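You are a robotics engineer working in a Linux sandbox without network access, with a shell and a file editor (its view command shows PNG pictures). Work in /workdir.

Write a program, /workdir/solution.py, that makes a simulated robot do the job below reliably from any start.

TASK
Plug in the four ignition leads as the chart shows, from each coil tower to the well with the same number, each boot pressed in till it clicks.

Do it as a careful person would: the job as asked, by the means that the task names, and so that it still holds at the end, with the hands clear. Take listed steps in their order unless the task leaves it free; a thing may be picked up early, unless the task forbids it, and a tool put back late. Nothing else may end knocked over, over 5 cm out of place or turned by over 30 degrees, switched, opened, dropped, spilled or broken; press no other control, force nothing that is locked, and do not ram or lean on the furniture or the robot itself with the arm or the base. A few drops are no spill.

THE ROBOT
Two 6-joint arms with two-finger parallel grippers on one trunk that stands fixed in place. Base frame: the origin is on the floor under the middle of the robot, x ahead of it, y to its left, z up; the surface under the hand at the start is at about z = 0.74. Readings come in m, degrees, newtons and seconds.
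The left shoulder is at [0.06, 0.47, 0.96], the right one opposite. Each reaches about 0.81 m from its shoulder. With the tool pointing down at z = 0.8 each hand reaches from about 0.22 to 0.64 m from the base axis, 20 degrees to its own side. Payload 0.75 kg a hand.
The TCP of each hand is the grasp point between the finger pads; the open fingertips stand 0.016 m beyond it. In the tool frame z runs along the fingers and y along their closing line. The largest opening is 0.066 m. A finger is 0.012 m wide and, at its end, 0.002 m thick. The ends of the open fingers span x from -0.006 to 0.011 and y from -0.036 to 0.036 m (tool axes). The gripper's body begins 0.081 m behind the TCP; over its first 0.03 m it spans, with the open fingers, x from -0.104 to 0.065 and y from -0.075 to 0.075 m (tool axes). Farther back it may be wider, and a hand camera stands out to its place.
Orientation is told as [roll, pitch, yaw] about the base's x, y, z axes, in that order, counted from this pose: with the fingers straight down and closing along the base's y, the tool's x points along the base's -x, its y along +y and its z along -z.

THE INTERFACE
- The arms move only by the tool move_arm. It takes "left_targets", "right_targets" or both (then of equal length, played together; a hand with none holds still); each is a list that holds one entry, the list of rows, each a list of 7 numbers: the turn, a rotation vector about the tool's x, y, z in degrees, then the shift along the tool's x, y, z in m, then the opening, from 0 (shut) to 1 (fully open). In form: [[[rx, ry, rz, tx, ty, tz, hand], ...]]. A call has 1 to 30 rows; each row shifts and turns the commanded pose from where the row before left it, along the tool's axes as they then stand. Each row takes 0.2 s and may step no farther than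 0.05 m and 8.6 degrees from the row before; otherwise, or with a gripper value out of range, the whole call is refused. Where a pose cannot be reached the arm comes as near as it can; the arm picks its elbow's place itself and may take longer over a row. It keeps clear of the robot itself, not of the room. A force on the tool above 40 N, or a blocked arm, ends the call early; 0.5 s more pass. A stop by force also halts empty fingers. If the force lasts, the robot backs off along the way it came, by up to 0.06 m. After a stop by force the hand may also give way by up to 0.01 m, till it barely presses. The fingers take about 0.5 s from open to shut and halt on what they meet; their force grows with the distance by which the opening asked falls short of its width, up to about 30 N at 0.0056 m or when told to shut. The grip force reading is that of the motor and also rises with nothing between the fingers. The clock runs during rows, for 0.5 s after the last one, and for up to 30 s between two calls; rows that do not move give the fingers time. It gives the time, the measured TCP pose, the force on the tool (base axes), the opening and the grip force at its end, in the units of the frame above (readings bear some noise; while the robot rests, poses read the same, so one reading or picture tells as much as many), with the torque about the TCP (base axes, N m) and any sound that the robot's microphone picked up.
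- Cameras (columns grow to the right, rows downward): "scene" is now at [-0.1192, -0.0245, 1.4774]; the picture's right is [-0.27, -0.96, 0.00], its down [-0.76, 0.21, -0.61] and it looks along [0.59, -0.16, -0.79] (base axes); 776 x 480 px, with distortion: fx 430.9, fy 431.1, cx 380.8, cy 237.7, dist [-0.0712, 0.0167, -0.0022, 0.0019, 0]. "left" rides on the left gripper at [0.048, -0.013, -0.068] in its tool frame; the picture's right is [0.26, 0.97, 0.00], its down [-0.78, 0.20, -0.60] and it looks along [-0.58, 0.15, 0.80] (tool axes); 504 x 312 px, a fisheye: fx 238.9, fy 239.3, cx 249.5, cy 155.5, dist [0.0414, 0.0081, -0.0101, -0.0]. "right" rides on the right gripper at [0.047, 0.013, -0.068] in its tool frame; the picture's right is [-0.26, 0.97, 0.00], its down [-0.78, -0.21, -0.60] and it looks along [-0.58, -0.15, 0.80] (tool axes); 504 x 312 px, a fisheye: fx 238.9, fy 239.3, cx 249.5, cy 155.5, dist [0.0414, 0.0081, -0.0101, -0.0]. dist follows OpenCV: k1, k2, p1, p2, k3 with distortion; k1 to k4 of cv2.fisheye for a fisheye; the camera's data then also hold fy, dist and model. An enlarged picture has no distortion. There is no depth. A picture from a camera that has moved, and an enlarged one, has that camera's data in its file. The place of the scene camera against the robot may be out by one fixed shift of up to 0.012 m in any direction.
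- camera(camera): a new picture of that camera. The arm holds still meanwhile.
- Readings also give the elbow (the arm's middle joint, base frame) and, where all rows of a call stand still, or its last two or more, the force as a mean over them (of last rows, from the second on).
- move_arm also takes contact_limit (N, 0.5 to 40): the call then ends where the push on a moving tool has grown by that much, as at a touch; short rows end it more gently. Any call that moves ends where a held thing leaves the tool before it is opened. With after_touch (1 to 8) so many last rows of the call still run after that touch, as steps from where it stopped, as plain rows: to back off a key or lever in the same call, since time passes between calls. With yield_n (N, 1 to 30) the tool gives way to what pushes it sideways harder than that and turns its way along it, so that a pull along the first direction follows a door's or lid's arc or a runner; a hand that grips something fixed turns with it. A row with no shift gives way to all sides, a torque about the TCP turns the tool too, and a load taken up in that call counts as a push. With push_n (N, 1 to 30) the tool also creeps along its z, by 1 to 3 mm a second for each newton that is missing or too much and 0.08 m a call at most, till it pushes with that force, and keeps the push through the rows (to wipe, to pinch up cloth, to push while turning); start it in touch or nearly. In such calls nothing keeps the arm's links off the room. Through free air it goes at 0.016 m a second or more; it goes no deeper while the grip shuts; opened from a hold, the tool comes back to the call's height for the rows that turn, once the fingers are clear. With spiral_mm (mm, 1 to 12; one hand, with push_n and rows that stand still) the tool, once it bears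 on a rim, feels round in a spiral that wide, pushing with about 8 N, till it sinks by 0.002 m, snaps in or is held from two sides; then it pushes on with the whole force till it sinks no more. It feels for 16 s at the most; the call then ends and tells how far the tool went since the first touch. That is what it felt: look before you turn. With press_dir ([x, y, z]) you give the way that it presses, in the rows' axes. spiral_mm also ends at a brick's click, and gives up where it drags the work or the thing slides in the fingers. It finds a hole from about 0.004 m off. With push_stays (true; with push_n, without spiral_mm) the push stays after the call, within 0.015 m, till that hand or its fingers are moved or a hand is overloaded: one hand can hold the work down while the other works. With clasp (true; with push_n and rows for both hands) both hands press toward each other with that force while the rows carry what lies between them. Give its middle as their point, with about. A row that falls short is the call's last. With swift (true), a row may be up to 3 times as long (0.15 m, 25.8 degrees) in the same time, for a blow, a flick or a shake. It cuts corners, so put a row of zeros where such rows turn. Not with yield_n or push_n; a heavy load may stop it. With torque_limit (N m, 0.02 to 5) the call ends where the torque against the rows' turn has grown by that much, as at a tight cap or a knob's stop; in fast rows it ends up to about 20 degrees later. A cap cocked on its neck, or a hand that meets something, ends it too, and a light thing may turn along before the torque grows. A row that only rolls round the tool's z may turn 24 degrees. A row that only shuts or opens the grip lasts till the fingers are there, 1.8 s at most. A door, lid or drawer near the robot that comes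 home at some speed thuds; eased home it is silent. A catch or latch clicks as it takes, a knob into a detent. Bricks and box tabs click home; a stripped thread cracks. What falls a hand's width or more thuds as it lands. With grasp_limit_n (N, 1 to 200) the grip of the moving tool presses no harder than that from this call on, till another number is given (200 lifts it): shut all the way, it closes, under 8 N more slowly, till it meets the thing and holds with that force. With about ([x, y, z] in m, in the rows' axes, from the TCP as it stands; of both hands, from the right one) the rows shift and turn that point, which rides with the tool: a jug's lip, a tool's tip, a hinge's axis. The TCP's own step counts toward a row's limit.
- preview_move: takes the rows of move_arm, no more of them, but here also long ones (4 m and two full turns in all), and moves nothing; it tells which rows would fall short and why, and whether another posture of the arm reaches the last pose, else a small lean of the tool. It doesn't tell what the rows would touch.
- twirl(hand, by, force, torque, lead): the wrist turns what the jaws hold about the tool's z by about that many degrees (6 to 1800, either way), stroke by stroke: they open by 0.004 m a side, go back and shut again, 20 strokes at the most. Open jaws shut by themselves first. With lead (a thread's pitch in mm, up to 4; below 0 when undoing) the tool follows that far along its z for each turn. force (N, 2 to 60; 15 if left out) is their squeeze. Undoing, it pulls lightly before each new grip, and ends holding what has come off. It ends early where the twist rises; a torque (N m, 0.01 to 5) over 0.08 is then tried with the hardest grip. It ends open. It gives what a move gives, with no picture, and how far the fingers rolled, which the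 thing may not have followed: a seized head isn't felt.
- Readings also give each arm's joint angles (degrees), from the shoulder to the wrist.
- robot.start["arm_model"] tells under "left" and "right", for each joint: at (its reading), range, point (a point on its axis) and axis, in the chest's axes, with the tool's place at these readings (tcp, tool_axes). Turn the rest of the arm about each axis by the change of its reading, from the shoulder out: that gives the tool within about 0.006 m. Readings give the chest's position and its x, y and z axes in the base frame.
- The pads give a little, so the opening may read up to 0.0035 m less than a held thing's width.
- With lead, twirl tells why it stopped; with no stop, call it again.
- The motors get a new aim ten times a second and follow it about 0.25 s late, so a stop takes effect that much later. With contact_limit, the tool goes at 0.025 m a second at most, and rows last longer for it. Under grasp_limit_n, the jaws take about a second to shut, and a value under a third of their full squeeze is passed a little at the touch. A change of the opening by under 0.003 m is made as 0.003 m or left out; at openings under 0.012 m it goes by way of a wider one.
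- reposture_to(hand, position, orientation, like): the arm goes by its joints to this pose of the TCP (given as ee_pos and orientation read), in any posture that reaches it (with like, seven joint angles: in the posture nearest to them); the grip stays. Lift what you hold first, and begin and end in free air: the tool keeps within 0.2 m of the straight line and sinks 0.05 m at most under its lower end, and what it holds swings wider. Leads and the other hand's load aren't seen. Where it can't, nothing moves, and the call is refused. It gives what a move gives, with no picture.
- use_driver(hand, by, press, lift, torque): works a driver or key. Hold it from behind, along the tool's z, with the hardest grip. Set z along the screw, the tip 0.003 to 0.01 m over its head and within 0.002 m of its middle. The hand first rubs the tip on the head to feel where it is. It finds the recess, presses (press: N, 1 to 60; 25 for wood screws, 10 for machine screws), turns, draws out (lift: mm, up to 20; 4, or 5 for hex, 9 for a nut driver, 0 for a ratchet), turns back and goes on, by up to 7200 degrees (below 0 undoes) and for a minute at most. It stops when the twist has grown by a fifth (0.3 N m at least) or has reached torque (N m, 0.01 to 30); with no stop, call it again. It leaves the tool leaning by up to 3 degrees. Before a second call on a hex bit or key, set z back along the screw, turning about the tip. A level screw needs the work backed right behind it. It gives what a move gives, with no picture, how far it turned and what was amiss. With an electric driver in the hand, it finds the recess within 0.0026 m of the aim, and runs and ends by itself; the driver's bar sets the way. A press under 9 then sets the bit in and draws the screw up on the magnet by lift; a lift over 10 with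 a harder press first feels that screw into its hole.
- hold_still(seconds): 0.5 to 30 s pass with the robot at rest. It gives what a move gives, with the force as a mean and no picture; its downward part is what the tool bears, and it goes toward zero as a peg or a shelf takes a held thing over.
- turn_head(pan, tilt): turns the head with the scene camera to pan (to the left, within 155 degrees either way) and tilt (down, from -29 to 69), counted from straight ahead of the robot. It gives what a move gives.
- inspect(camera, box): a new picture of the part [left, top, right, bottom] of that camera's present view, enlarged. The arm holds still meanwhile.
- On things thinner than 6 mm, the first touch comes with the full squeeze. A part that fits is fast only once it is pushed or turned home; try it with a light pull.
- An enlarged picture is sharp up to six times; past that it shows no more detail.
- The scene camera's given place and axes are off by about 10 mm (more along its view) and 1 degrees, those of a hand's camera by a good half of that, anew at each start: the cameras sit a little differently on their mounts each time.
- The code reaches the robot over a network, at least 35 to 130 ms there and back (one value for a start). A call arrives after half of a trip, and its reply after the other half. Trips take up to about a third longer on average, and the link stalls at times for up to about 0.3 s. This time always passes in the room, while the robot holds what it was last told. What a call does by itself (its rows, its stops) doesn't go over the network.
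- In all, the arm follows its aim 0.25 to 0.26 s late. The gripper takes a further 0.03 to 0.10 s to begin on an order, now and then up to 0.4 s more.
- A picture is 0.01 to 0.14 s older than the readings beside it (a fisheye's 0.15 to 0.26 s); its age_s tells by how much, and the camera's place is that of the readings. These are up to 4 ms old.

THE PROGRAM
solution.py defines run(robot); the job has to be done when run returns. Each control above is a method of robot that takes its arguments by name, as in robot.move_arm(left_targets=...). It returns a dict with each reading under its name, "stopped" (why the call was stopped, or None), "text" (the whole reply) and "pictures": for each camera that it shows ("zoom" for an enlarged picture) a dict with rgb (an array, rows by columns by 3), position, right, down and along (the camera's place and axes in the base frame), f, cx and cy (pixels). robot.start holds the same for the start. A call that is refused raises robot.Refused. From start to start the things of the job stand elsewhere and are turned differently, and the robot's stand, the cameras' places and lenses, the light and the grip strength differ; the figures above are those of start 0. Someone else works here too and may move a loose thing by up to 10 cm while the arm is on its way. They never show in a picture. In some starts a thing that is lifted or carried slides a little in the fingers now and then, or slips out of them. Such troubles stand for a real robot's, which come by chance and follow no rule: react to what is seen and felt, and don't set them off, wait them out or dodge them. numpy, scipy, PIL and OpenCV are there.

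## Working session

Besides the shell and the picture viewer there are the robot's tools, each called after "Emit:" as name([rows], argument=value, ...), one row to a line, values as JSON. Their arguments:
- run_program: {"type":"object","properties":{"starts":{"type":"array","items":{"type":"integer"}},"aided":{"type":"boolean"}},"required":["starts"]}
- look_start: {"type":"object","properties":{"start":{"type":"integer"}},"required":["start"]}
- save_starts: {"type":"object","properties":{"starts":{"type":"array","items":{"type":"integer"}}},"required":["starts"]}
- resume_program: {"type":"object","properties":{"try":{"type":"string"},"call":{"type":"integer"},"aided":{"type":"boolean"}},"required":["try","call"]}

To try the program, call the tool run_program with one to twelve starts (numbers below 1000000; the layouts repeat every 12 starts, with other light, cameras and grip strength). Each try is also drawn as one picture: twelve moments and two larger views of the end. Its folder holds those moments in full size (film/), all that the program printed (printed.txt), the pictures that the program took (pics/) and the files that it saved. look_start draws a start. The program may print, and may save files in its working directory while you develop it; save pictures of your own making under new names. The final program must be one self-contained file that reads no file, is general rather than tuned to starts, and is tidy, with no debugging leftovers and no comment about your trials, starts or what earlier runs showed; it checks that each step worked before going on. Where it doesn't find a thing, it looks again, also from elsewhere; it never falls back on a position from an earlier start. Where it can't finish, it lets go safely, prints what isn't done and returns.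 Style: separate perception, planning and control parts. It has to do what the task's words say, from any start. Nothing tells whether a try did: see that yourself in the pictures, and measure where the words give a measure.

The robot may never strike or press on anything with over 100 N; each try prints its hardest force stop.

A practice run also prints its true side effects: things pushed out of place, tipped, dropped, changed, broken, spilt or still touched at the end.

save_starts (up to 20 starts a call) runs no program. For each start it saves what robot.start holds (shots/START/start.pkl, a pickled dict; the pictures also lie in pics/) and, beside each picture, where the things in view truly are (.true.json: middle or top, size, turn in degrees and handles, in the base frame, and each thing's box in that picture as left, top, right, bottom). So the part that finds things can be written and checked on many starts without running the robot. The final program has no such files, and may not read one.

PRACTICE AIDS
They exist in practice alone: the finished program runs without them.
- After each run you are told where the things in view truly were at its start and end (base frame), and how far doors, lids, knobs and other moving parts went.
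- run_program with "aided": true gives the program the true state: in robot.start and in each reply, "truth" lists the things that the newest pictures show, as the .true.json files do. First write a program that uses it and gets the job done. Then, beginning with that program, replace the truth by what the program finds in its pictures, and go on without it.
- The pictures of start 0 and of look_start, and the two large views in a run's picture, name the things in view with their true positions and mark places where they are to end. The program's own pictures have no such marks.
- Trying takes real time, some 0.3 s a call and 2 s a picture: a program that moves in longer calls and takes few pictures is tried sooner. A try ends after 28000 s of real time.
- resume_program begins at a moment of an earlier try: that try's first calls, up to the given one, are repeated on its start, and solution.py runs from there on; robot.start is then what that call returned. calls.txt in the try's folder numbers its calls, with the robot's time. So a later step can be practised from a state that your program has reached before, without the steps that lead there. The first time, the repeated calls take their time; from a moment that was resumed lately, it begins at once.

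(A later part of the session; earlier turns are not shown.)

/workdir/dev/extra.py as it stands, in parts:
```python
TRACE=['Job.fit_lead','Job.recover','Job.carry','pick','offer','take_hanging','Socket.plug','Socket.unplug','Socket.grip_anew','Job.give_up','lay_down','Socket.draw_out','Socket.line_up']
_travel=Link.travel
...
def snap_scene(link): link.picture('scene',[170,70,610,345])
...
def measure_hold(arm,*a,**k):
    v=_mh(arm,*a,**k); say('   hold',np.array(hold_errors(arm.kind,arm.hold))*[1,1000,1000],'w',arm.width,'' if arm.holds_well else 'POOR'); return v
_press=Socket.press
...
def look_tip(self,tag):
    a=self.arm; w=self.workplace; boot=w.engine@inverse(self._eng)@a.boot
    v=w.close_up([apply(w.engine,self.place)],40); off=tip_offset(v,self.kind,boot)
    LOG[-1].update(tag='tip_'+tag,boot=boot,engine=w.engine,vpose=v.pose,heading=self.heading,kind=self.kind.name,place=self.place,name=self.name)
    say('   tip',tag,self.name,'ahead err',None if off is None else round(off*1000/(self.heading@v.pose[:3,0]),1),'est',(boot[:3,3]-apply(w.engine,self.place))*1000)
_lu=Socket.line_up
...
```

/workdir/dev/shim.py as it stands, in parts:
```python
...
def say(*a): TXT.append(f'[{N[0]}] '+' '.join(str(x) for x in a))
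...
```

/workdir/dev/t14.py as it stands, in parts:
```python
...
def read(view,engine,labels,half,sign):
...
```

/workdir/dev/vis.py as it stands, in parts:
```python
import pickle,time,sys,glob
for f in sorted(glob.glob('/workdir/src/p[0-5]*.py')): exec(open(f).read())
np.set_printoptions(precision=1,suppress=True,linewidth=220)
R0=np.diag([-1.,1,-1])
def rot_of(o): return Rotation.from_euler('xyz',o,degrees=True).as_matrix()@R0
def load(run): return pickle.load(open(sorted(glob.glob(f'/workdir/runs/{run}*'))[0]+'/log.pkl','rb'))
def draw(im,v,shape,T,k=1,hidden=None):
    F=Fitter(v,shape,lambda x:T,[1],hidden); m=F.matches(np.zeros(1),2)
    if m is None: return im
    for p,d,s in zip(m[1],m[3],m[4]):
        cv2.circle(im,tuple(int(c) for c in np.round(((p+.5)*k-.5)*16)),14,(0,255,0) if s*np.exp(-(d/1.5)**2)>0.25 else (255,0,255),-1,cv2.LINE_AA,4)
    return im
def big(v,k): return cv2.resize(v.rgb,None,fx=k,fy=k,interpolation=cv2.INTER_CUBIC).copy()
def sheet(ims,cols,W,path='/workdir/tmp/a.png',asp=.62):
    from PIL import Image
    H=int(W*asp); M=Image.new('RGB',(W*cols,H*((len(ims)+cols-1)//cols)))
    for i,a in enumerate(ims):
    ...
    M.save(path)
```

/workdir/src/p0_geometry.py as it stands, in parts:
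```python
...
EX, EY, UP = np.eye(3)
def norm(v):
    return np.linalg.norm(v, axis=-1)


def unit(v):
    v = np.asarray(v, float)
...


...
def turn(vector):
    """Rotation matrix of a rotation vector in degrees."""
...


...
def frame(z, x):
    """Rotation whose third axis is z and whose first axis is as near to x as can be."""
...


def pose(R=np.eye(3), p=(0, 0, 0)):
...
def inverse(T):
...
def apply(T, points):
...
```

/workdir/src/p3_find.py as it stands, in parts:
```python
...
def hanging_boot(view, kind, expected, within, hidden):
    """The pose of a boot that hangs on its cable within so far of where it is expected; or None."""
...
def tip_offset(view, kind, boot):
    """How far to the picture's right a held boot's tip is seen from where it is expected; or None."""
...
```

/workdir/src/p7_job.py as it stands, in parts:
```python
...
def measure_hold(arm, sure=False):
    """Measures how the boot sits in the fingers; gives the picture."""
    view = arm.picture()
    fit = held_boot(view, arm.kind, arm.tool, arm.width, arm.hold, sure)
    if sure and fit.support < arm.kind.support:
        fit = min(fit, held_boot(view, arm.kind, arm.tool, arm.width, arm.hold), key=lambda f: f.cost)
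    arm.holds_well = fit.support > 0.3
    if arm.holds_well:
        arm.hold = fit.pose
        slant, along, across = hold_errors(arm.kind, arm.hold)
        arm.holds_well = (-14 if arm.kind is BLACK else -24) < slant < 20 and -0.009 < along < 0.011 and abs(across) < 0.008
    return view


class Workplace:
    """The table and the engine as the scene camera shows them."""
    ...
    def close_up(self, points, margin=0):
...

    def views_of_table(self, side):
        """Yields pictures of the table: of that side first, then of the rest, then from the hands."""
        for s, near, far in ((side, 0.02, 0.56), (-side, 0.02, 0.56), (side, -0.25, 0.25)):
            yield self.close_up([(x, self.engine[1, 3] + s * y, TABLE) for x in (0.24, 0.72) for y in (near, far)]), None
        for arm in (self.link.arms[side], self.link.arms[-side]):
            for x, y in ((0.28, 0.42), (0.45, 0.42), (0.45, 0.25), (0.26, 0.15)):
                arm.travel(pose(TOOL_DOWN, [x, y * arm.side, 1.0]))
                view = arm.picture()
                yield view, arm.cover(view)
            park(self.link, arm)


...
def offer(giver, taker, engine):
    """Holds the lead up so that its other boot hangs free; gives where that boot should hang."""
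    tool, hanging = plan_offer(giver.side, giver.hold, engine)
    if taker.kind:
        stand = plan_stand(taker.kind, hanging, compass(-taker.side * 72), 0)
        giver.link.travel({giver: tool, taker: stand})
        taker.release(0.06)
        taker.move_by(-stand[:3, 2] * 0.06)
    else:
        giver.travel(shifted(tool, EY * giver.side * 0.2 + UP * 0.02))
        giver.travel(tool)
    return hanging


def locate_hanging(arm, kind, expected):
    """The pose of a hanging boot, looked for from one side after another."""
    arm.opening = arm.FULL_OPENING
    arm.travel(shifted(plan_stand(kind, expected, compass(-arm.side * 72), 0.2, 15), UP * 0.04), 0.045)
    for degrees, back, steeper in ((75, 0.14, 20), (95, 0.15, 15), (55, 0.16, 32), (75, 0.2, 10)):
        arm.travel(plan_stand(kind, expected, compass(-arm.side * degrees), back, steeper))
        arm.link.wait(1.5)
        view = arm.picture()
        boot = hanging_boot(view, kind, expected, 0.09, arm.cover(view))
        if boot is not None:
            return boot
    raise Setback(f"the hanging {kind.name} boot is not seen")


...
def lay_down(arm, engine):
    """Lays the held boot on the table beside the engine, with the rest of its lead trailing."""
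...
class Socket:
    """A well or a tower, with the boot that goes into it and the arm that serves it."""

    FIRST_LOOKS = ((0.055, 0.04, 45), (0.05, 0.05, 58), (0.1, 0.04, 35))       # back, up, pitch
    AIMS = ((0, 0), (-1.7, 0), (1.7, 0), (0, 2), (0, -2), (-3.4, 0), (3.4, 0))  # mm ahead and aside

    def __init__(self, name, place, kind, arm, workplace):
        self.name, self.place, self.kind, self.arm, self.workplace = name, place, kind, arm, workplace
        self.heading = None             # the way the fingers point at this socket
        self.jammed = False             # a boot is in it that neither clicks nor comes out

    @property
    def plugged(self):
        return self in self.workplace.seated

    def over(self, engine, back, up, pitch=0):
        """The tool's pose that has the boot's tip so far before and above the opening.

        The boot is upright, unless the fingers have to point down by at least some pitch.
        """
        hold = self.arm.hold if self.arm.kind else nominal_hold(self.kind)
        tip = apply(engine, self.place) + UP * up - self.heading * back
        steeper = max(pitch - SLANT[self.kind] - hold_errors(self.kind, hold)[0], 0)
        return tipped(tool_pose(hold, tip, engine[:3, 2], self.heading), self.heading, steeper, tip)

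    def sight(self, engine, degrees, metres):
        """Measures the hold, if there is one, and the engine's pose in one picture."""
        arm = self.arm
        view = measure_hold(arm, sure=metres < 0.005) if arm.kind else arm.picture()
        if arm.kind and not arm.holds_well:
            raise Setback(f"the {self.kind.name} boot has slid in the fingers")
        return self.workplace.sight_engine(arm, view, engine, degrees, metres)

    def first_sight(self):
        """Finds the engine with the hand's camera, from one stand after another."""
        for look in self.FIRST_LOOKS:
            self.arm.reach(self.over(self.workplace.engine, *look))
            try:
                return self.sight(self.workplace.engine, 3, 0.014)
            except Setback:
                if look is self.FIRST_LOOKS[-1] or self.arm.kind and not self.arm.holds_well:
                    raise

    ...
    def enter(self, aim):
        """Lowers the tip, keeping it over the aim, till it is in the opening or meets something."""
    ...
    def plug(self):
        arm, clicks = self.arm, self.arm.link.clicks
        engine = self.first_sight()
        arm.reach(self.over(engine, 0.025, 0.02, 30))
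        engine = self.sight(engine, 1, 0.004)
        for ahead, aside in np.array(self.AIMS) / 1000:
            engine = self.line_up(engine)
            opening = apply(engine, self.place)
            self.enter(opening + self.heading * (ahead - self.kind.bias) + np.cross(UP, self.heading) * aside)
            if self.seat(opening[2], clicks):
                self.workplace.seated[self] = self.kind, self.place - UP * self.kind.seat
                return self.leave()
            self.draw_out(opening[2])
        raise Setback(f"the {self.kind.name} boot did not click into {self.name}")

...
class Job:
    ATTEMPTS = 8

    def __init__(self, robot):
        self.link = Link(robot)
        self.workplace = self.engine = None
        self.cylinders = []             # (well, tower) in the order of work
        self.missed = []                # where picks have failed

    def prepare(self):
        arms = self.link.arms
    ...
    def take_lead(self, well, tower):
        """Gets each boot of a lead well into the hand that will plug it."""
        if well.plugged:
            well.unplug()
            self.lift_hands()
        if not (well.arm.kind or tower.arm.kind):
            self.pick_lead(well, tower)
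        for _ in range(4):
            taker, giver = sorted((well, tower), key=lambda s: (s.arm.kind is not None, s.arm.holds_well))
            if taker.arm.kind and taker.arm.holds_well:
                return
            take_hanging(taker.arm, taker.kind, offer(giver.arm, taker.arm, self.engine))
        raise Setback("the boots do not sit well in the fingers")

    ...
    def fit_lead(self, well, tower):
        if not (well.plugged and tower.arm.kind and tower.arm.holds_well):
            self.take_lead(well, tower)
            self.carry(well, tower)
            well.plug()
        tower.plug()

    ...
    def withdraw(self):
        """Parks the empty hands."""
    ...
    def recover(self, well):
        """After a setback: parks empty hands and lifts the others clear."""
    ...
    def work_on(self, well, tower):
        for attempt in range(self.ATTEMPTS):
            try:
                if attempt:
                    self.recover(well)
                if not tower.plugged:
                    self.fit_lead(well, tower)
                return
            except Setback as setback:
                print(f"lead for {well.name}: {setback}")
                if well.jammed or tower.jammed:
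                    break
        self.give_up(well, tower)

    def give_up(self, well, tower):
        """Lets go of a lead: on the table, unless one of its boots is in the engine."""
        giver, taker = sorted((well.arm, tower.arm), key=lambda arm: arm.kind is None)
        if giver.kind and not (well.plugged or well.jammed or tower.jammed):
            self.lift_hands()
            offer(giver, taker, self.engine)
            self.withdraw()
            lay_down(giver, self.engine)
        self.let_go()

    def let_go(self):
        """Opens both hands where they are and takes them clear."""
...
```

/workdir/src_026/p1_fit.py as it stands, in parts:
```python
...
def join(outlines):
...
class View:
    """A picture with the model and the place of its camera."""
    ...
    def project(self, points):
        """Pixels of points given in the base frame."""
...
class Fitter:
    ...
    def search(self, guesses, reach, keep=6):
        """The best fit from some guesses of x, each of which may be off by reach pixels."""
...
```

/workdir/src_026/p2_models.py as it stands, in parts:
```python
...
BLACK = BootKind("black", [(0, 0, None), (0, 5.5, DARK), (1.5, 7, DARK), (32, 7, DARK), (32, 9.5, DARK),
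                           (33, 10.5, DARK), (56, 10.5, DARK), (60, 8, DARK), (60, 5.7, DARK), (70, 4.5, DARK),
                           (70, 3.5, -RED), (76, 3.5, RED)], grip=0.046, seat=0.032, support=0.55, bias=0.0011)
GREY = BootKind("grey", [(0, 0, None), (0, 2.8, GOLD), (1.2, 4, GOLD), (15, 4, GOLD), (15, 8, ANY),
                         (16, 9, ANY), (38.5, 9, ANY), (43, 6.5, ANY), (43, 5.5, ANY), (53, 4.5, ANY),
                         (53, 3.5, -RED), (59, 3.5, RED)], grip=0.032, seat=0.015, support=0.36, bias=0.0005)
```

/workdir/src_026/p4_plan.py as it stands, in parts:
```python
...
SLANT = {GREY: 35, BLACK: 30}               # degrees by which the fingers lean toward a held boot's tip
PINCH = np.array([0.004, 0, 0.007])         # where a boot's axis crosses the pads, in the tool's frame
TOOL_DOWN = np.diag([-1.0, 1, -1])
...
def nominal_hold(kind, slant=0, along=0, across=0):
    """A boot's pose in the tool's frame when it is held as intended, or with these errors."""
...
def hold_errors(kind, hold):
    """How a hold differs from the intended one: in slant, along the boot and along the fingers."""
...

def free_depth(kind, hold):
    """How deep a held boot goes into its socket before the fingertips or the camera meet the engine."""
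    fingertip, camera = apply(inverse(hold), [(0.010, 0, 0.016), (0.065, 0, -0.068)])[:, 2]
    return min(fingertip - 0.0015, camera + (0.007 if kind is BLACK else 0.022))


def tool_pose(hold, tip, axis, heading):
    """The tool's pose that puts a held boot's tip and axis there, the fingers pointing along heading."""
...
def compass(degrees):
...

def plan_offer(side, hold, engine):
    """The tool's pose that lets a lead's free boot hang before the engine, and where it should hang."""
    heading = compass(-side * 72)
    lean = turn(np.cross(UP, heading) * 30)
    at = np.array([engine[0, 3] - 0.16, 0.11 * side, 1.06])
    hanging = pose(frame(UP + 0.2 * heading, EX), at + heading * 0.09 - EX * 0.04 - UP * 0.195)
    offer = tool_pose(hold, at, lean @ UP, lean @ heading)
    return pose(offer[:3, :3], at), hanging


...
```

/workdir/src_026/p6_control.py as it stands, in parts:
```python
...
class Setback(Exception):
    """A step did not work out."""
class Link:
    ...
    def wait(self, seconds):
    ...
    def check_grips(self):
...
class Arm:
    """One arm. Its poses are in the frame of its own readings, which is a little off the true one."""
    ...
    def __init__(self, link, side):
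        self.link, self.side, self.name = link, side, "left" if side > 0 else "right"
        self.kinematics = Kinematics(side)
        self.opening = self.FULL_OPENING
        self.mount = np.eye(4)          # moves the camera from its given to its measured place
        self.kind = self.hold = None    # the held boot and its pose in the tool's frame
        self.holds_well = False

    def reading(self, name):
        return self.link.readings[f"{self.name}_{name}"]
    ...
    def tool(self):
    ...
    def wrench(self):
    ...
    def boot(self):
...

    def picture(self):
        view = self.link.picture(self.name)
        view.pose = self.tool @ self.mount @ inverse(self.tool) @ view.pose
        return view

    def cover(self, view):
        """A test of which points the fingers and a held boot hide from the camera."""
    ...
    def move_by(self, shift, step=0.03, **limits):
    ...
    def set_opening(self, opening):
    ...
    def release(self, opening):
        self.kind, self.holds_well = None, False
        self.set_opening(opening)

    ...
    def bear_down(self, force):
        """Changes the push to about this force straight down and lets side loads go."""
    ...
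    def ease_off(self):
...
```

```bash
cd /workdir && sed -n 5,32p runs/027_start107/trace.txt | cut -c1-190; echo; n=$(grep -n "> fit_lead well 3" runs/027_start104/trace.txt | head -1 | cut -d: -f1); sed -n "$n,$((n+14))p" runs/027_start104/trace.txt | cut -c1-190; echo; n=$(grep -n "> fit_lead well 3" runs/027_start6/trace.txt | head -1 | cut -d: -f1); sed -n "$n,$((n+30))p" runs/027_start6/trace.txt | cut -c1-190; python3 dev/show.py 027_start107 4 460 4:16
```

```text
[10] > fit_lead well 2 tower 2 t 19.5
[14] > pick left black t 22.9
[26] #9 held_boot sup 0.73 cost -82 [-0.  -1.6  1.   1.   0.9  3.4]
[26]    hold [ 1.6 -0.9  1. ] w 0.0134 
[28] > offer left right t 47.6
[30] > take_hanging right grey t 57.2
[43] SETBACK the hanging grey boot is not seen
[43] > recover well 2 t 82.0
[50] #15 held_boot sup 0.62 cost -72 [-0.4  1.8 -0.5 -2.3 -1.1  0.6]
[50]    hold [-0.3  0.2  0.5] w 0.0134 
[50] > fit_lead well 2 tower 2 t 93.8
[50] > offer left right t 93.8
[52] > take_hanging right grey t 99.8
[65] SETBACK the hanging grey boot is not seen
[65] > recover well 2 t 124.6
[72] #21 held_boot sup 0.65 cost -76 [ 0.1  1.5 -0.   0.2 -0.1 -2.8]
[72]    hold [-1.8  0.3  0.5] w 0.0134 
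[72] > fit_lead well 2 tower 2 t 136.6
[72] > offer left right t 136.6
[74] > take_hanging right grey t 142.6
[87] SETBACK the hanging grey boot is not seen
[87] > recover well 2 t 167.3
[94] #27 held_boot sup 0.66 cost -78 [ 0.   1.2 -0.1 -0.1  0.3 -4.2]
[94]    hold [-3.  -0.   0.4] w 0.0134 
[94] > fit_lead well 2 tower 2 t 179.2
[94] > offer left right t 179.2
[96] > take_hanging right grey t 185.1
[109] SETBACK the hanging grey boot is not seen

[144] > fit_lead well 3 tower 3 t 200.2
[148] > pick right black t 202.5
[163] #34 held_boot sup 0.66 cost -74 [  0.7  -0.9   1.3   0.6   1.6 -13.1]
[163]    hold [ 0.9 -1.5  1.3] w 0.013 
[165] > offer right left t 229.2
[167] > take_hanging left grey t 238.6
[180] SETBACK the hanging grey boot is not seen
[180] > recover well 3 t 263.9
[187] #40 held_boot sup 0.66 cost -81 [ -0.3  -0.6   0.2  -2.3   1.8 -21.9]
[187]    hold [ 1.6 -3.3  1.6] w 0.013 
[187] > fit_lead well 3 tower 3 t 275.9
[187] > offer right left t 275.9
[189] > take_hanging left grey t 281.9
[202] SETBACK the hanging grey boot is not seen
[202] > recover well 3 t 307.1

[160] > fit_lead well 3 tower 3 t 236.1
[163] > pick right black t 238.1
[176] #34 held_boot sup 0.69 cost -77 [ 0.8 -1.6  1.9 -0.4  3.2 -0.6]
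[176]    hold [ 1.6 -3.1  2. ] w 0.0128 
[178] > offer right left t 264.4
[181] > take_hanging left grey t 275.1
[194] SETBACK the hanging grey boot is not seen
[194] > recover well 3 t 300.5
[201] #40 held_boot sup 0.66 cost -73 [ 0.2  0.8  0.   1.3 -0.3 -5.1]
[201]    hold [ 0.7 -2.8  2. ] w 0.0128 
[201] > fit_lead well 3 tower 3 t 312.8
[201] > offer right left t 312.8
[203] > take_hanging left grey t 319.0
[216] SETBACK the hanging grey boot is not seen
[216] > recover well 3 t 344.4
[223] #46 held_boot sup 0.68 cost -78 [-0.2  0.4 -0.1  0.2 -0.1 -4.4]
[223]    hold [ 0.4 -2.7  1.8] w 0.0128 
[223] > fit_lead well 3 tower 3 t 356.7
[223] > offer right left t 356.7
[225] > take_hanging left grey t 362.8
[231]    #48 follow [422.1 -46.7 964.5] [ 0.4 38.7 71.1] moved [12.2 -8.4 -5.5] sup 0.46
[234]    #49 follow [421.6 -49.6 964. ] [-7.4 10.3 25.5] moved [-0.5 -2.9 -0.5] sup 0.47
[236]    #50 follow [420.9 -49.7 964.6] [-6.2 -0.4  0.5] moved [-0.7 -0.   0.6] sup 0.53
[238] #51 held_boot sup 0.50 cost -47 [ 0.2  1.4 -0.8 -0.2  1.4  4. ]
[238]    hold [-7.6 -1.7 -0.4] w 0.0108 
[238] > carry well 3 tower 3 t 383.9
[242] #52 held_boot sup 0.54 cost -50 [-0.3 -5.1  1.2 -0.1 -0.9 -1.3]
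[242]    hold [-2.6 -0.8  0.9] w 0.0112 
[242] > plug well 3 t 391.1
[244] #53 held_boot sup 0.70 cost -79 [ -0.1   3.6   0.5  -0.   -0.  -15.6]
[244]    hold [-3.2 -2.8  2.1] w 0.0128 
```

View /workdir/tmp/a.png

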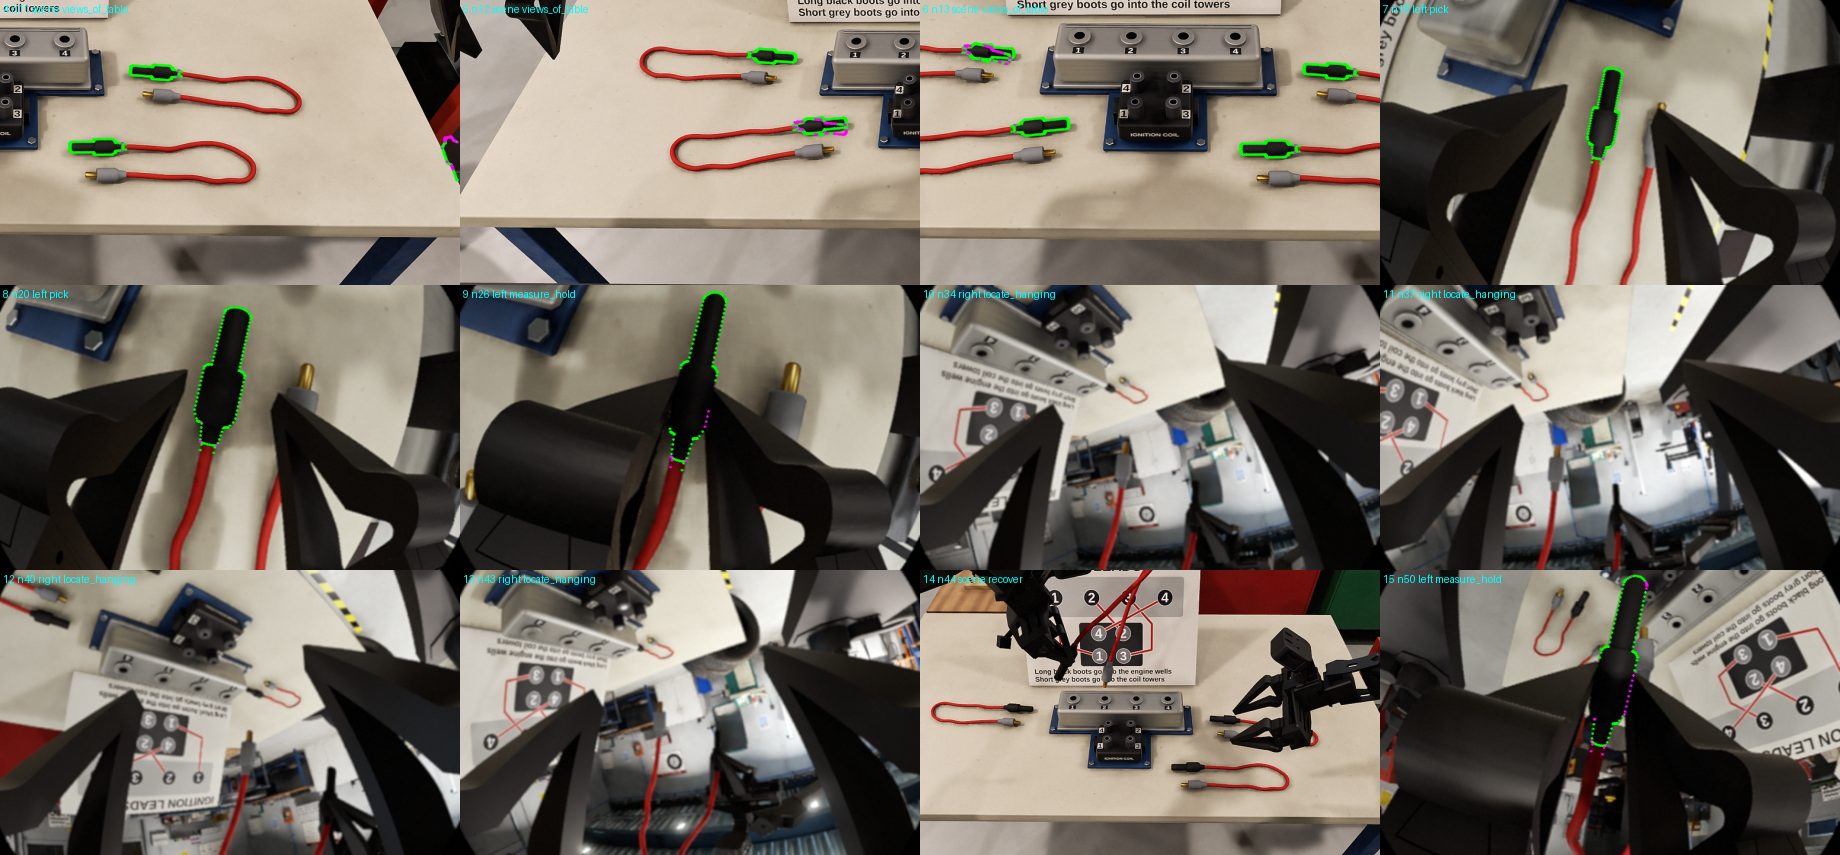

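```bash
cd /workdir && cat > dev/t19.py <<'E'
exec(open('/workdir/dev/vis.py').read())
for d in sorted(glob.glob('/workdir/runs/027*'))+sorted(glob.glob('/workdir/runs/025*'))[:4]:
    log=pickle.load(open(d+'/log.pkl','rb')); last=None
    ex=[f for f in log[1]['fits'] if f['who']=='fit_engine'][0]['pose'][0,3]
    for i,e in enumerate(log):
        if e['tag']=='locate_hanging' and (last is None or i>last+8):
            last=i; g='left' if e['cam']=='right' else 'right'; side=1 if g=='left' else -1
            gk=e['holds'][g][0]; at=np.array(e['last'][g+'_ee_pos'])
            c=[t for t in e['truth'] if t['name'].startswith('short' if gk=='black' else 'long') and t['centre'][2]>.84]
            if c: print(d[-4:],i,'giver',g,gk,'at',at*1000,'hang-at',(np.array(c[0]['centre'])-at)*[1000,side*1000,1000],'tilt',c[0]['tilt'])
E
python3 dev/t19.py | awk '!s[$1 $3 $4 $5 int($2/30)]++' | head -40; grep -h "tip \|press" runs/027_start*/trace.txt | cut -c1-78 | sed 's/^\[[0-9]*\] *//; s/ahead err//' | paste - - - 2>/dev/null | head -0
cat > dev/t20.py <<'E'
import glob,re,sys
for d in sorted(glob.glob(f'/workdir/runs/{sys.argv[1]}*')):
    out=[]; 
    for l in open(d+'/trace.txt'):
        m=re.search(r'tip (\w+) (\w)\w+ (\d) ahead err (\S+)',l)
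        if m: out.append((f"\n  {m[2].upper()}{m[3]} " if m[1]=='hover' else '')+m[4])
        elif ' press ' in l:
            r=re.findall(r'(-?\d+):(-?\d+)(?:/\d+)?(\*?)',l); out.append(f"[{max(int(x[0]) for x in r)}{'*' if '*' in l else ''}]")
    print(d[-8:],' '.join(out).replace('\n',' |'))
E
python3 dev/t20.py 027
```

```text
t102 10 giver left black at [ 361.   115.8 1058.2] hang-at [ 53.  -56.8 -98.2] tilt 20
t102 36 giver right black at [ 364.2 -112.8 1065.2] hang-at [ 51.8 -56.8 -98.2] tilt 19
t102 59 giver left grey at [ 358.7  112.3 1057.7] hang-at [ -25.7  -93.3 -157.7] tilt 12
t102 82 giver right grey at [ 358.1 -112.7 1059.7] hang-at [ -25.1  -95.7 -162.7] tilt 13
t104 10 giver left black at [ 424.3  113.7 1062.8] hang-at [ 51.7 -55.7 -89.8] tilt 19
t104 35 giver right black at [ 420.3 -112.7 1060.3] hang-at [ 58.7 -45.7 -83.3] tilt 18
t104 62 giver right black at [ 420.1 -111.3 1062. ] hang-at [ 58.9 -47.3 -86. ] tilt 18
t104 108 giver right grey at [ 421.6 -111.9 1070.3] hang-at [ -10.6  -95.9 -154.3] tilt 14
t105 9 giver left black at [ 348.1  114.  1059.6] hang-at [  54.9  -50.  -103.6] tilt 20
t105 34 giver right black at [ 347.3 -113.4 1059. ] hang-at [ 54.7 -50.4 -89. ] tilt 18
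t105 58 giver left grey at [ 344.7  110.7 1060.4] hang-at [ -25.7  -85.7 -166.4] tilt 13
t105 81 giver right grey at [ 344.4 -110.8 1058.8] hang-at [ -25.4  -90.8 -157.8] tilt 13
t107 10 giver left black at [ 405.   115.3 1061.8] hang-at [ 56.  -50.3 -88.8] tilt 18
t107 37 giver left black at [ 405.5  113.6 1061.6] hang-at [ 55.5 -50.6 -87.6] tilt 18
t107 85 giver left grey at [ 409.   114.  1062.4] hang-at [ -22.   -90.  -159.4] tilt 12
t107 116 giver right grey at [ 406.2 -114.  1061.9] hang-at [ -18.2  -99.  -169.9] tilt 14
art6 10 giver left black at [ 358.7  115.3 1058.9] hang-at [ 53.3 -55.3 -99.9] tilt 20
art6 35 giver right black at [ 362.4 -112.9 1064.1] hang-at [ 54.6 -52.9 -89.1] tilt 18
art6 72 giver left grey at [ 357.6  112.8 1059.3] hang-at [ -17.6  -96.8 -166.3] tilt 13
art6 95 giver right grey at [ 354.5 -111.  1060. ] hang-at [ -24.5  -95.  -164. ] tilt 13
rt10 8 giver right grey at [ 403.1 -113.4 1063.2] hang-at [ -20.1  -96.4 -183.2] tilt 15
rt10 27 giver left grey at [ 402.2  116.6 1062.5] hang-at [  -7.2  -96.6 -151.5] tilt 13
rt10 46 giver left grey at [ 401.1  110.1 1061.9] hang-at [  -7.1  -94.1 -144.9] tilt 12
rt10 67 giver right grey at [ 403.5 -114.7 1060.9] hang-at [ -10.5  -95.7 -168.9] tilt 14
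rt11 8 giver right grey at [ 412.2 -114.9 1066.4] hang-at [ -18.2 -100.9 -169.4] tilt 15
rt11 27 giver left grey at [ 411.8  114.1 1066.1] hang-at [ -23.8  -92.1 -153.1] tilt 13
rt11 50 giver left grey at [ 408.   110.2 1060.7] hang-at [ -22.   -92.2 -154.7] tilt 12
rt11 70 giver right grey at [ 409.2 -113.1 1062.9] hang-at [ -22.2  -97.1 -167.9] tilt 13
art3 8 giver right grey at [ 349.1 -114.9 1058. ] hang-at [  13.9  -93.9 -156. ] tilt 21
art3 27 giver left grey at [ 350.5  115.6 1061.6] hang-at [ -20.5  -97.6 -173.6] tilt 13
art3 46 giver left grey at [ 348.4  113.3 1059.9] hang-at [ -18.4  -97.3 -174.9] tilt 13
art3 67 giver right grey at [ 346.3 -109.2 1059.3] hang-at [ -25.3  -97.2 -169.3] tilt 14
art4 8 giver right grey at [ 405.7 -113.1 1065.1] hang-at [  -9.7  -98.1 -150.1] tilt 14
art4 31 giver left grey at [ 401.2  115.2 1060.5] hang-at [ -12.2  -98.2 -174.5] tilt 13
art4 84 giver right grey at [ 397.8 -110.1 1060.9] hang-at [ -10.8 -100.1 -152.9] tilt 14
start102  |  W2 1.0 1.7 [31*]  |  T2 None None [15*]  |  W3 1.3 1.2 [33*]  |  T3 None None [15*]  |  W4 1.5 2.2 [31*]  |  T4 -0.2 None [18*]  |  W1 2.5 2.3 [31*]  |  T1 None None [16*]
start104  |  W2 1.2 1.6 [32*]  |  T2 None None [14*]  |  W4 1.6 1.5 [31*]  |  T4 None None [16*]  |  W1 2.5 2.5 [-1]  |  W1 3.0 3.8 [33*]  |  T1 None None [15*]
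start105  |  W2 2.0 1.4 [32*]  |  T2 None None [15*]  |  W3 2.2 2.5 [33*]  |  T3 None None [14*]  |  W4 2.7 2.3 [32*]  |  T4 None -0.7 [16*]  |  W1 2.5 2.6 [29*]  |  T1 None None [15*]
start107  |  W3 0.9 1.0 [32*]  |  T3 None None [16*]  |  W4 -1.6 -1.0 [-1]  |  W4 1.4 2.2 [25] [32*]  |  T4 None None [17*]  |  W1 1.5 1.9 [31*]  |  T1 None None [15*]
7_start6  |  W2 2.5 2.3 [32*]  |  T2 None None [16*]  |  W3 1.5 1.6 [27] [30*]  |  T3 None None [16*]  |  W4 1.5 1.8 [32*]  |  T4 None None [16*]  |  W1 3.6 5.5 [-1]  |  W1 2.4 3.0 [5] [31*]  |  T1 None None [14*]
```

```bash
cd /workdir && cat > dev/t21.py <<'E'
exec(open('/workdir/dev/vis.py').read())
ims=[]
for d in ('027_start102','027_start105','027_start104','027_start6'):
    for e in load(d):
        if e['tag']=='tip_hover' and e['kind']=='grey' and e['name']!='tower 1':
            v=View(e['pic']); v.pose=e['vpose']; c=v.project(apply(e['boot'],UP*.006)).astype(int)
            im=draw(big(v,2),v,GREY.outline,e['boot'],2) if len(ims)%2 else big(v,2)
            ims.append(im[2*c[1]-110:2*c[1]+110,2*c[0]-110:2*c[0]+110].copy())
sheet(ims,6,260,asp=1)
E
python3 dev/t21.py
```

```text
(no output)
```

View /workdir/tmp/a.png

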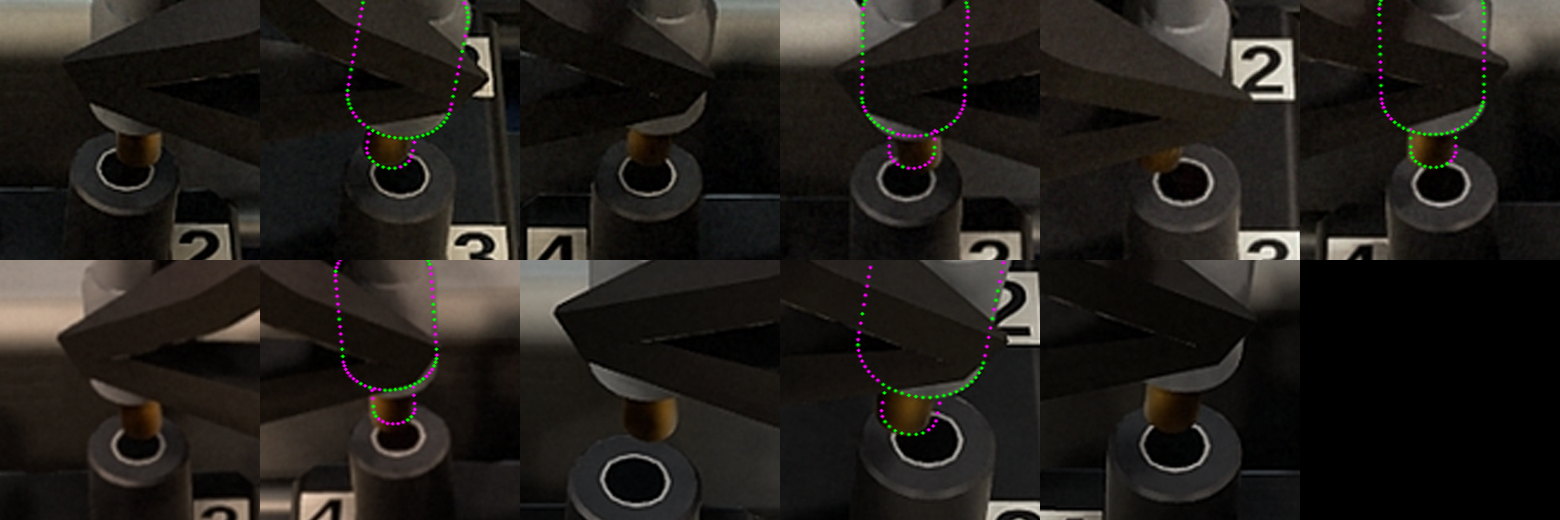

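```bash
cd /workdir && python3 - <<'E'
def sub(p,pairs):
    s=open(p).read()
    for a,b in pairs:
        assert s.count(a)==1,(p,a,s.count(a))
        s=s.replace(a,b)
    open(p,'w').write(s)

sub('src/p2_models.py',[("support=0.55, bias=0.0011)","support=0.55, bias=0.0018)"),("support=0.36, bias=0.0005)","support=0.36, bias=0)")])

sub('src/p4_plan.py',[
('''PINCH = np.array(''','''HANG = {BLACK: (-0.01, 0.092, -0.161),      # where a free boot hangs from the hand that holds the other one:
        GREY: (0.035, 0.07, -0.095)}        # ahead, toward the robot's middle and up
PINCH = np.array('''),
('''def free_depth(kind, hold):''','''def hold_within(kind, hold, least_slant):
    """Whether a boot sits near enough to the intended hold, the error in slant being at least so much."""
    slant, along, across = hold_errors(kind, hold)
    return least_slant < slant < 20 and -0.009 < along < 0.011 and abs(across) < 0.008


def free_depth(kind, hold):'''),
('''def plan_offer(side, hold, engine):
    """The tool's pose that lets a lead's free boot hang before the engine, and where it should hang."""
    heading = compass(-side * 72)
    lean = turn(np.cross(UP, heading) * 30)
    at = np.array([engine[0, 3] - 0.16, 0.11 * side, 1.06])
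    hanging = pose(frame(UP + 0.2 * heading, EX), at + heading * 0.09 - EX * 0.04 - UP * 0.195)
    offer = tool_pose(hold, at, lean @ UP, lean @ heading)
    return pose(offer[:3, :3], at), hanging
''','''def plan_offer(side, hold, free, engine):
    """The tool's pose that lets a lead's free boot hang before the engine, and where it should hang."""
    heading = compass(-side * 72)
    lean, axis = turn(np.cross(UP, heading) * 30), unit(UP + 0.2 * heading)
    middle = np.array([engine[0, 3] - 0.17, 0.018 * side, 0.9])
    offer = tool_pose(hold, middle, lean @ UP, lean @ heading)
    return (pose(offer[:3, :3], middle - np.multiply(HANG[free], [1, -side, 1])),
            pose(frame(axis, EX), middle - axis * free.length / 2))
''')])

sub('src/p6_control.py',[
('''        self.holds_well = False

    def reading''','''        self.hold_seen = False

    def reading'''),
('''    def picture(self):
        view = self.link.picture(self.name)
''','''    @property
    def holds_well(self):
        """Whether the held boot sits well enough to start on its lead."""
        return bool(self.kind and self.hold_seen and hold_within(self.kind, self.hold, -14 if self.kind is BLACK else -18))

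    @property
    def can_plug(self):
        """Whether the held boot can still be plugged in; the pull of the cable may turn the grey one."""
        return bool(self.kind and self.hold_seen and hold_within(self.kind, self.hold, -14 if self.kind is BLACK else -32))

    def picture(self):
        view = self.link.picture(self.name)
'''),
("self.kind, self.holds_well = None, False","self.kind, self.hold_seen = None, False")])

sub('src/p7_job.py',[
('''    arm.holds_well = fit.support > 0.3
    if arm.holds_well:
        arm.hold = fit.pose
        slant, along, across = hold_errors(arm.kind, arm.hold)
        arm.holds_well = (-14 if arm.kind is BLACK else -24) < slant < 20 and -0.009 < along < 0.011 and abs(across) < 0.008
''','''    arm.hold_seen = fit.support > 0.3
    if arm.hold_seen:
        arm.hold = fit.pose
'''),
('''    def views_of_table(self, side):''','''    def overshoot(self, kind, boot, heading):
        """How much farther along the heading a held boot is than a pose in the engine's frame says."""
        view = self.close_up([(self.engine @ boot)[:3, 3]], 40)
        offset, share = tip_offset(view, kind, self.engine @ boot), heading @ view.pose[:3, 0]
        return offset / share if offset is not None and abs(share) > 0.5 else kind.bias

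    def views_of_table(self, side):'''),
("tool, hanging = plan_offer(giver.side, giver.hold, engine)","tool, hanging = plan_offer(giver.side, giver.hold, GREY if giver.kind is BLACK else BLACK, engine)"),
('''    for degrees, back, steeper in ((75, 0.14, 20), (95, 0.15, 15), (55, 0.16, 32), (75, 0.2, 10)):
''','''    for degrees, back, steeper, within in ((75, 0.14, 20, 0.09), (95, 0.15, 15, 0.09), (55, 0.16, 32, 0.11),
                                           (75, 0.2, 10, 0.14)):
'''),
("hanging_boot(view, kind, expected, 0.09, arm.cover(view))","hanging_boot(view, kind, expected, within, arm.cover(view))"),
('''    AIMS = ((0, 0), (-1.7, 0), (1.7, 0), (0, 2), (0, -2), (-3.4, 0), (3.4, 0))  # mm ahead and aside
''','''    AIMS = ((0, 0), (1.7, 0), (-1.7, 0), (0, 2), (0, -2), (3.4, 0), (-3.4, 0),  # mm ahead and aside
            (2.5, 2), (-2.5, -2), (2.5, -2), (-2.5, 2))
'''),
("def over(self, engine, back, up, pitch=0):","def over(self, engine, back, up, pitch=10):"),
('''        if arm.kind and not arm.holds_well:
            raise Setback(f"the {self.kind.name} boot has slid''','''        if arm.kind and not arm.can_plug:
            raise Setback(f"the {self.kind.name} boot has slid'''),
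("self.arm.kind and not self.arm.holds_well:","self.arm.kind and not self.arm.can_plug:"),
('''            opening = apply(engine, self.place)
            self.enter(opening + self.heading * (ahead - self.kind.bias) + np.cross(UP, self.heading) * aside)
''','''            opening = apply(engine, self.place)
            if self.kind is BLACK:      # its tip is beyond the edge of the hand's picture
                ahead -= self.workplace.overshoot(self.kind, inverse(engine) @ arm.boot, self.heading)
            self.enter(opening + self.heading * ahead + np.cross(UP, self.heading) * aside)
'''),
('''        arm = self.arm
        for _ in range(20):
            if arm.boot[2, 3] > rim + 0.006 and arm.push > -5:
                return
            arm.bear_down(max(arm.push - 4, -34))
        arm.ease_off()
''','''        """Pulls the boot out, harder and harder, with a short tug where its snap does not let go."""
        arm = self.arm
        for step in range(1, 40):
            if arm.boot[2, 3] > rim + 0.006 and arm.push > -5:
                return
            arm.bear_down(-52 if step % 12 == 0 and arm.push < -26 else max(arm.push - 4, -32))
        arm.ease_off()
'''),
('''            if taker.arm.kind and taker.arm.holds_well:
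''','''            if taker.arm.holds_well:
'''),
("if not (well.plugged and tower.arm.kind and tower.arm.holds_well):","if not (well.plugged and tower.arm.can_plug):"),
('''                if attempt:
                    self.recover(well)
''','''                if attempt:
                    self.recover(well)
                if attempt and attempt % 3 == 0:
                    self.put_back(well, tower)
'''),
('''        self.give_up(well, tower)

    def give_up(self, well, tower):
        """Lets go of a lead: on the table, unless one of its boots is in the engine."""
''','''        self.put_back(well, tower)
        self.let_go()

    def put_back(self, well, tower):
        """Lays the lead that the hands hold on the table, unless one of its boots is in the engine."""
'''),
('''            lay_down(giver, self.engine)
        self.let_go()
''','''            lay_down(giver, self.engine)
            self.withdraw()
'''),
("    ATTEMPTS = 8\n","    ATTEMPTS = 9\n"),
])
E
cp dev/extra_base.py dev/extra.py; sed -i "s/'Job.give_up'/'Job.put_back'/; s/'' if arm.holds_well else 'POOR'/'' if arm.holds_well else 'POOR' if not arm.can_plug else 'poor'/" dev/extra.py
cat >> dev/extra.py <<'E'
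_os=Workplace.overshoot
def overshoot(self,*a): r=_os(self,*a); say('   tip hover x 0 ahead err',round(r*1000,1)); return r
Workplace.overshoot=overshoot
_do=Socket.draw_out
def draw_out(self,rim):
    a=self.arm; rec=[]; bd=a.bear_down
    def b(f): bd(f); rec.append(f"{(rim-a.boot[2,3])*1000:.0f}:{a.push:.0f}/{norm(a.wrench[:2]):.0f}")
    a.bear_down=b
    try: _do(self,rim)
    finally:
        del a.bear_down
        if self.plugged or len(rec)>8: say('   pull',self.name,' '.join(rec)); a.picture(); snap_scene(a.link)
Socket.draw_out=draw_out
E
cp dev/extra.py dev/extra_base.py
cat > dev/faults.py <<'E'
# --- forced faults
DONE=set(); CUR=[None]
def once(k):
    if k in DONE: return False
    DONE.add(k); say('FAULT',k); return True
_plug=Socket.plug
def plug(self):
    if self.name=='tower 2' and once('grey poor'):
        self.arm.hold_seen=False; POOR[0]=2; raise Setback('forced: grey poor')
    if self.name=='tower 3' and once('grey dropped'):
        self.arm.set_opening(0.04); self.arm.link.wait(1); self.arm.move_by(-self.arm.tool[:3,2]*0.04); self.arm.set_opening(0); self.arm.link.check_grips()
    _plug(self)
Socket.plug=plug
POOR=[0]; _mh2=measure_hold
def measure_hold(arm,*a,**k):
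    v=_mh2(arm,*a,**k)
    if POOR[0] and arm.kind is GREY: arm.hold_seen=False
    return v
_th=take_hanging
def take_hanging(*a): POOR[0]=0; _th(*a)
_fl=Job.fit_lead
def fit_lead(self,well,tower): CUR[0]=well.name; _fl(self,well,tower)
Job.fit_lead=fit_lead
_pp=plan_pick
def plan_pick(kin,kind,boot,engine):
    s,g=_pp(kin,kind,boot,engine)
    if CUR[0]=='well 4' and kind is GREY and g is not None and s==0: return -22,tool_pose(nominal_hold(kind,-22),boot[:3,3],boot[:3,2],-UP)
    return s,g
_hw=Arm.holds_well
Arm.holds_well=property(lambda a: a.can_plug if CUR[0]=='well 4' else _hw.fget(a))
_carry=Job.carry
def carry(self,well,tower):
    if well.name=='well 1' and once('swap'): POOR[0]=1
    _carry(self,well,tower)
Job.carry=carry
E
cat dev/faults.py >> dev/extra.py; bash dev/build.sh && echo built
```

```text
built
```

Emit:
run_program(starts=[2,107,104], aided=true)

```text
start 2: the program ran to its end; ended at 1220 s after 811 calls; force stops 1, the hardest at 60 N; side effects: none; picture: runs/028_start2/film.png
truly, at the start (base frame, m): ignition lead middle [0.586, 0.287, 0.745]; long plug boot middle [0.628, 0.168, 0.75], turned 8.0 degrees; short coil boot middle [0.583, 0.169, 0.749], turned 17.0 degrees; ignition lead middle [0.449, 0.186, 0.745]; long plug boot middle [0.435, 0.061, 0.75], turned -18.0 degrees; short coil boot middle [0.395, 0.082, 0.749], turned -9.0 degrees; ignition lead middle [0.415, -0.38, 0.745]; long plug boot middle [0.446, -0.258, 0.75], turned -6.0 degrees; short coil boot middle [0.402, -0.263, 0.749], turned 4.0 degrees; ignition lead middle [0.603, -0.488, 0.745]; long plug boot middle [0.606, -0.362, 0.75], turned 7.0 degrees; short coil boot middle [0.564, -0.377, 0.749], turned 17.0 degrees
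truly, at the end (base frame, m): ignition lead middle [0.586, 0.287, 0.745]; long plug boot middle [0.628, 0.168, 0.75], turned 8.0 degrees; short coil boot middle [0.583, 0.169, 0.749], turned 17.0 degrees; ignition lead middle [0.584, -0.107, 0.939]; long plug boot middle [0.563, -0.134, 0.832], turned 135.0 degrees; short coil boot middle [0.534, -0.117, 0.827], turned 132.0 degrees; ignition lead middle [0.594, -0.079, 0.932]; long plug boot middle [0.563, -0.065, 0.822], turned 44.0 degrees; short coil boot middle [0.537, -0.096, 0.827], turned 55.0 degrees; ignition lead middle [0.528, -0.133, 0.927]; long plug boot middle [0.563, -0.205, 0.817], turned 81.0 degrees; short coil boot middle [0.497, -0.076, 0.818], turned 93.0 degrees
lead for well 2: forced: grey poor
lead for well 2: the black boot does not come out of well 2
lead for well 3: the left arm met something
lead for well 3: the grey boot slipped out of the left hand
lead for well 3: the black boot does not come out of well 3
lead for well 1: the black boot is not where it was
lead for well 1: the black boot is not where it was
lead for well 1: the black boot lies out of reach
lead for well 1: no loose lead is seen within reach
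lead for well 1: the black boot lies out of reach
lead for well 1: no loose lead is seen within reach
lead for well 1: the black boot is not where it was
lead for well 1: no loose lead is seen within reach
lead for well 1: no loose lead is seen within reach
not done: no boot has clicked into tower 2, tower 3, well 1, tower 1
plugged 4

start 107: the program ran to its end; ended at 1208 s after 802 calls; force stops 0; side effects: none; picture: runs/028_start107/film.png
truly, at the start (base frame, m): ignition lead middle [0.582, 0.423, 0.745]; long plug boot middle [0.594, 0.298, 0.75], turned -6.0 degrees; short coil boot middle [0.551, 0.31, 0.749], turned 3.0 degrees; ignition lead middle [0.419, 0.321, 0.745]; long plug boot middle [0.457, 0.201, 0.75], turned 6.0 degrees; short coil boot middle [0.413, 0.204, 0.749], turned 16.0 degrees; ignition lead middle [0.402, -0.22, 0.745]; long plug boot middle [0.422, -0.096, 0.75], turned 0.0 degrees; short coil boot middle [0.378, -0.105, 0.749], turned 9.0 degrees; ignition lead middle [0.527, -0.312, 0.745]; long plug boot middle [0.561, -0.191, 0.75], turned -7.0 degrees; short coil boot middle [0.516, -0.195, 0.749], turned 2.0 degrees
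truly, at the end (base frame, m): ignition lead middle [0.495, 0.117, 0.932]; long plug boot middle [0.563, 0.155, 0.817], turned 34.0 degrees; short coil boot middle [0.453, 0.074, 0.818], turned -39.0 degrees; ignition lead middle [0.528, 0.008, 0.928]; long plug boot middle [0.563, -0.055, 0.817], turned 82.0 degrees; short coil boot middle [0.497, 0.074, 0.818], turned 99.0 degrees; ignition lead middle [0.578, 0.046, 0.944]; long plug boot middle [0.563, 0.084, 0.837], turned 29.0 degrees; short coil boot middle [0.533, 0.048, 0.829], turned 34.0 degrees; ignition lead middle [0.527, -0.312, 0.745]; long plug boot middle [0.561, -0.191, 0.75], turned -7.0 degrees; short coil boot middle [0.516, -0.195, 0.749], turned 2.0 degrees
lead for well 2: forced: grey poor
lead for well 2: the black boot does not come out of well 2
lead for well 3: the right camera does not make out the engine
lead for well 3: the right camera does not make out the engine
lead for well 3: the right camera does not make out the engine
lead for well 3: the right camera does not make out the engine
lead for well 3: the right camera does not make out the engine
lead for well 3: the right camera does not make out the engine
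lead for well 3: the right camera does not make out the engine
lead for well 3: the right camera does not make out the engine
lead for well 3: the right camera does not make out the engine
lead for well 1: the grey boot has slid in the fingers
not done: no boot has clicked into tower 2, well 3, tower 3
plugged 5

start 104: the program ran to its end; ended at 926 s after 662 calls; force stops 0; side effects: none; picture: runs/028_start104/film.png
truly, at the start (base frame, m): ignition lead middle [0.533, 0.424, 0.745]; long plug boot middle [0.599, 0.317, 0.75], turned 20.0 degrees; short coil boot middle [0.555, 0.309, 0.749], turned 29.0 degrees; ignition lead middle [0.391, 0.333, 0.745]; long plug boot middle [0.438, 0.216, 0.75], turned 10.0 degrees; short coil boot middle [0.393, 0.215, 0.749], turned 20.0 degrees; ignition lead middle [0.413, -0.215, 0.745]; long plug boot middle [0.434, -0.091, 0.75], turned -1.0 degrees; short coil boot middle [0.39, -0.1, 0.749], turned 9.0 degrees; ignition lead middle [0.533, -0.354, 0.745]; long plug boot middle [0.559, -0.231, 0.75], turned -3.0 degrees; short coil boot middle [0.515, -0.238, 0.749], turned 6.0 degrees
truly, at the end (base frame, m): ignition lead middle [0.496, 0.113, 0.928]; long plug boot middle [0.563, 0.155, 0.817], turned 99.0 degrees; short coil boot middle [0.453, 0.074, 0.818], turned 19.0 degrees; ignition lead middle [0.584, 0.043, 0.932]; long plug boot middle [0.563, 0.015, 0.824], turned 137.0 degrees; short coil boot middle [0.531, 0.04, 0.822], turned 134.0 degrees; ignition lead middle [0.585, 0.056, 0.951]; long plug boot middle [0.563, 0.084, 0.836], turned 34.0 degrees; short coil boot middle [0.558, 0.049, 0.834], turned 39.0 degrees; ignition lead middle [0.527, 0.017,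 0.926]; long plug boot middle [0.563, -0.055, 0.817], turned 64.0 degrees; short coil boot middle [0.497, 0.074, 0.818], turned 94.0 degrees
lead for well 2: forced: grey poor
lead for well 2: the black boot does not come out of well 2
lead for well 3: the grey boot slipped out of the left hand
lead for well 3: the black boot does not come out of well 3
lead for well 1: the grey boot has slid in the fingers
not done: no boot has clicked into tower 2, tower 3
plugged 6
```

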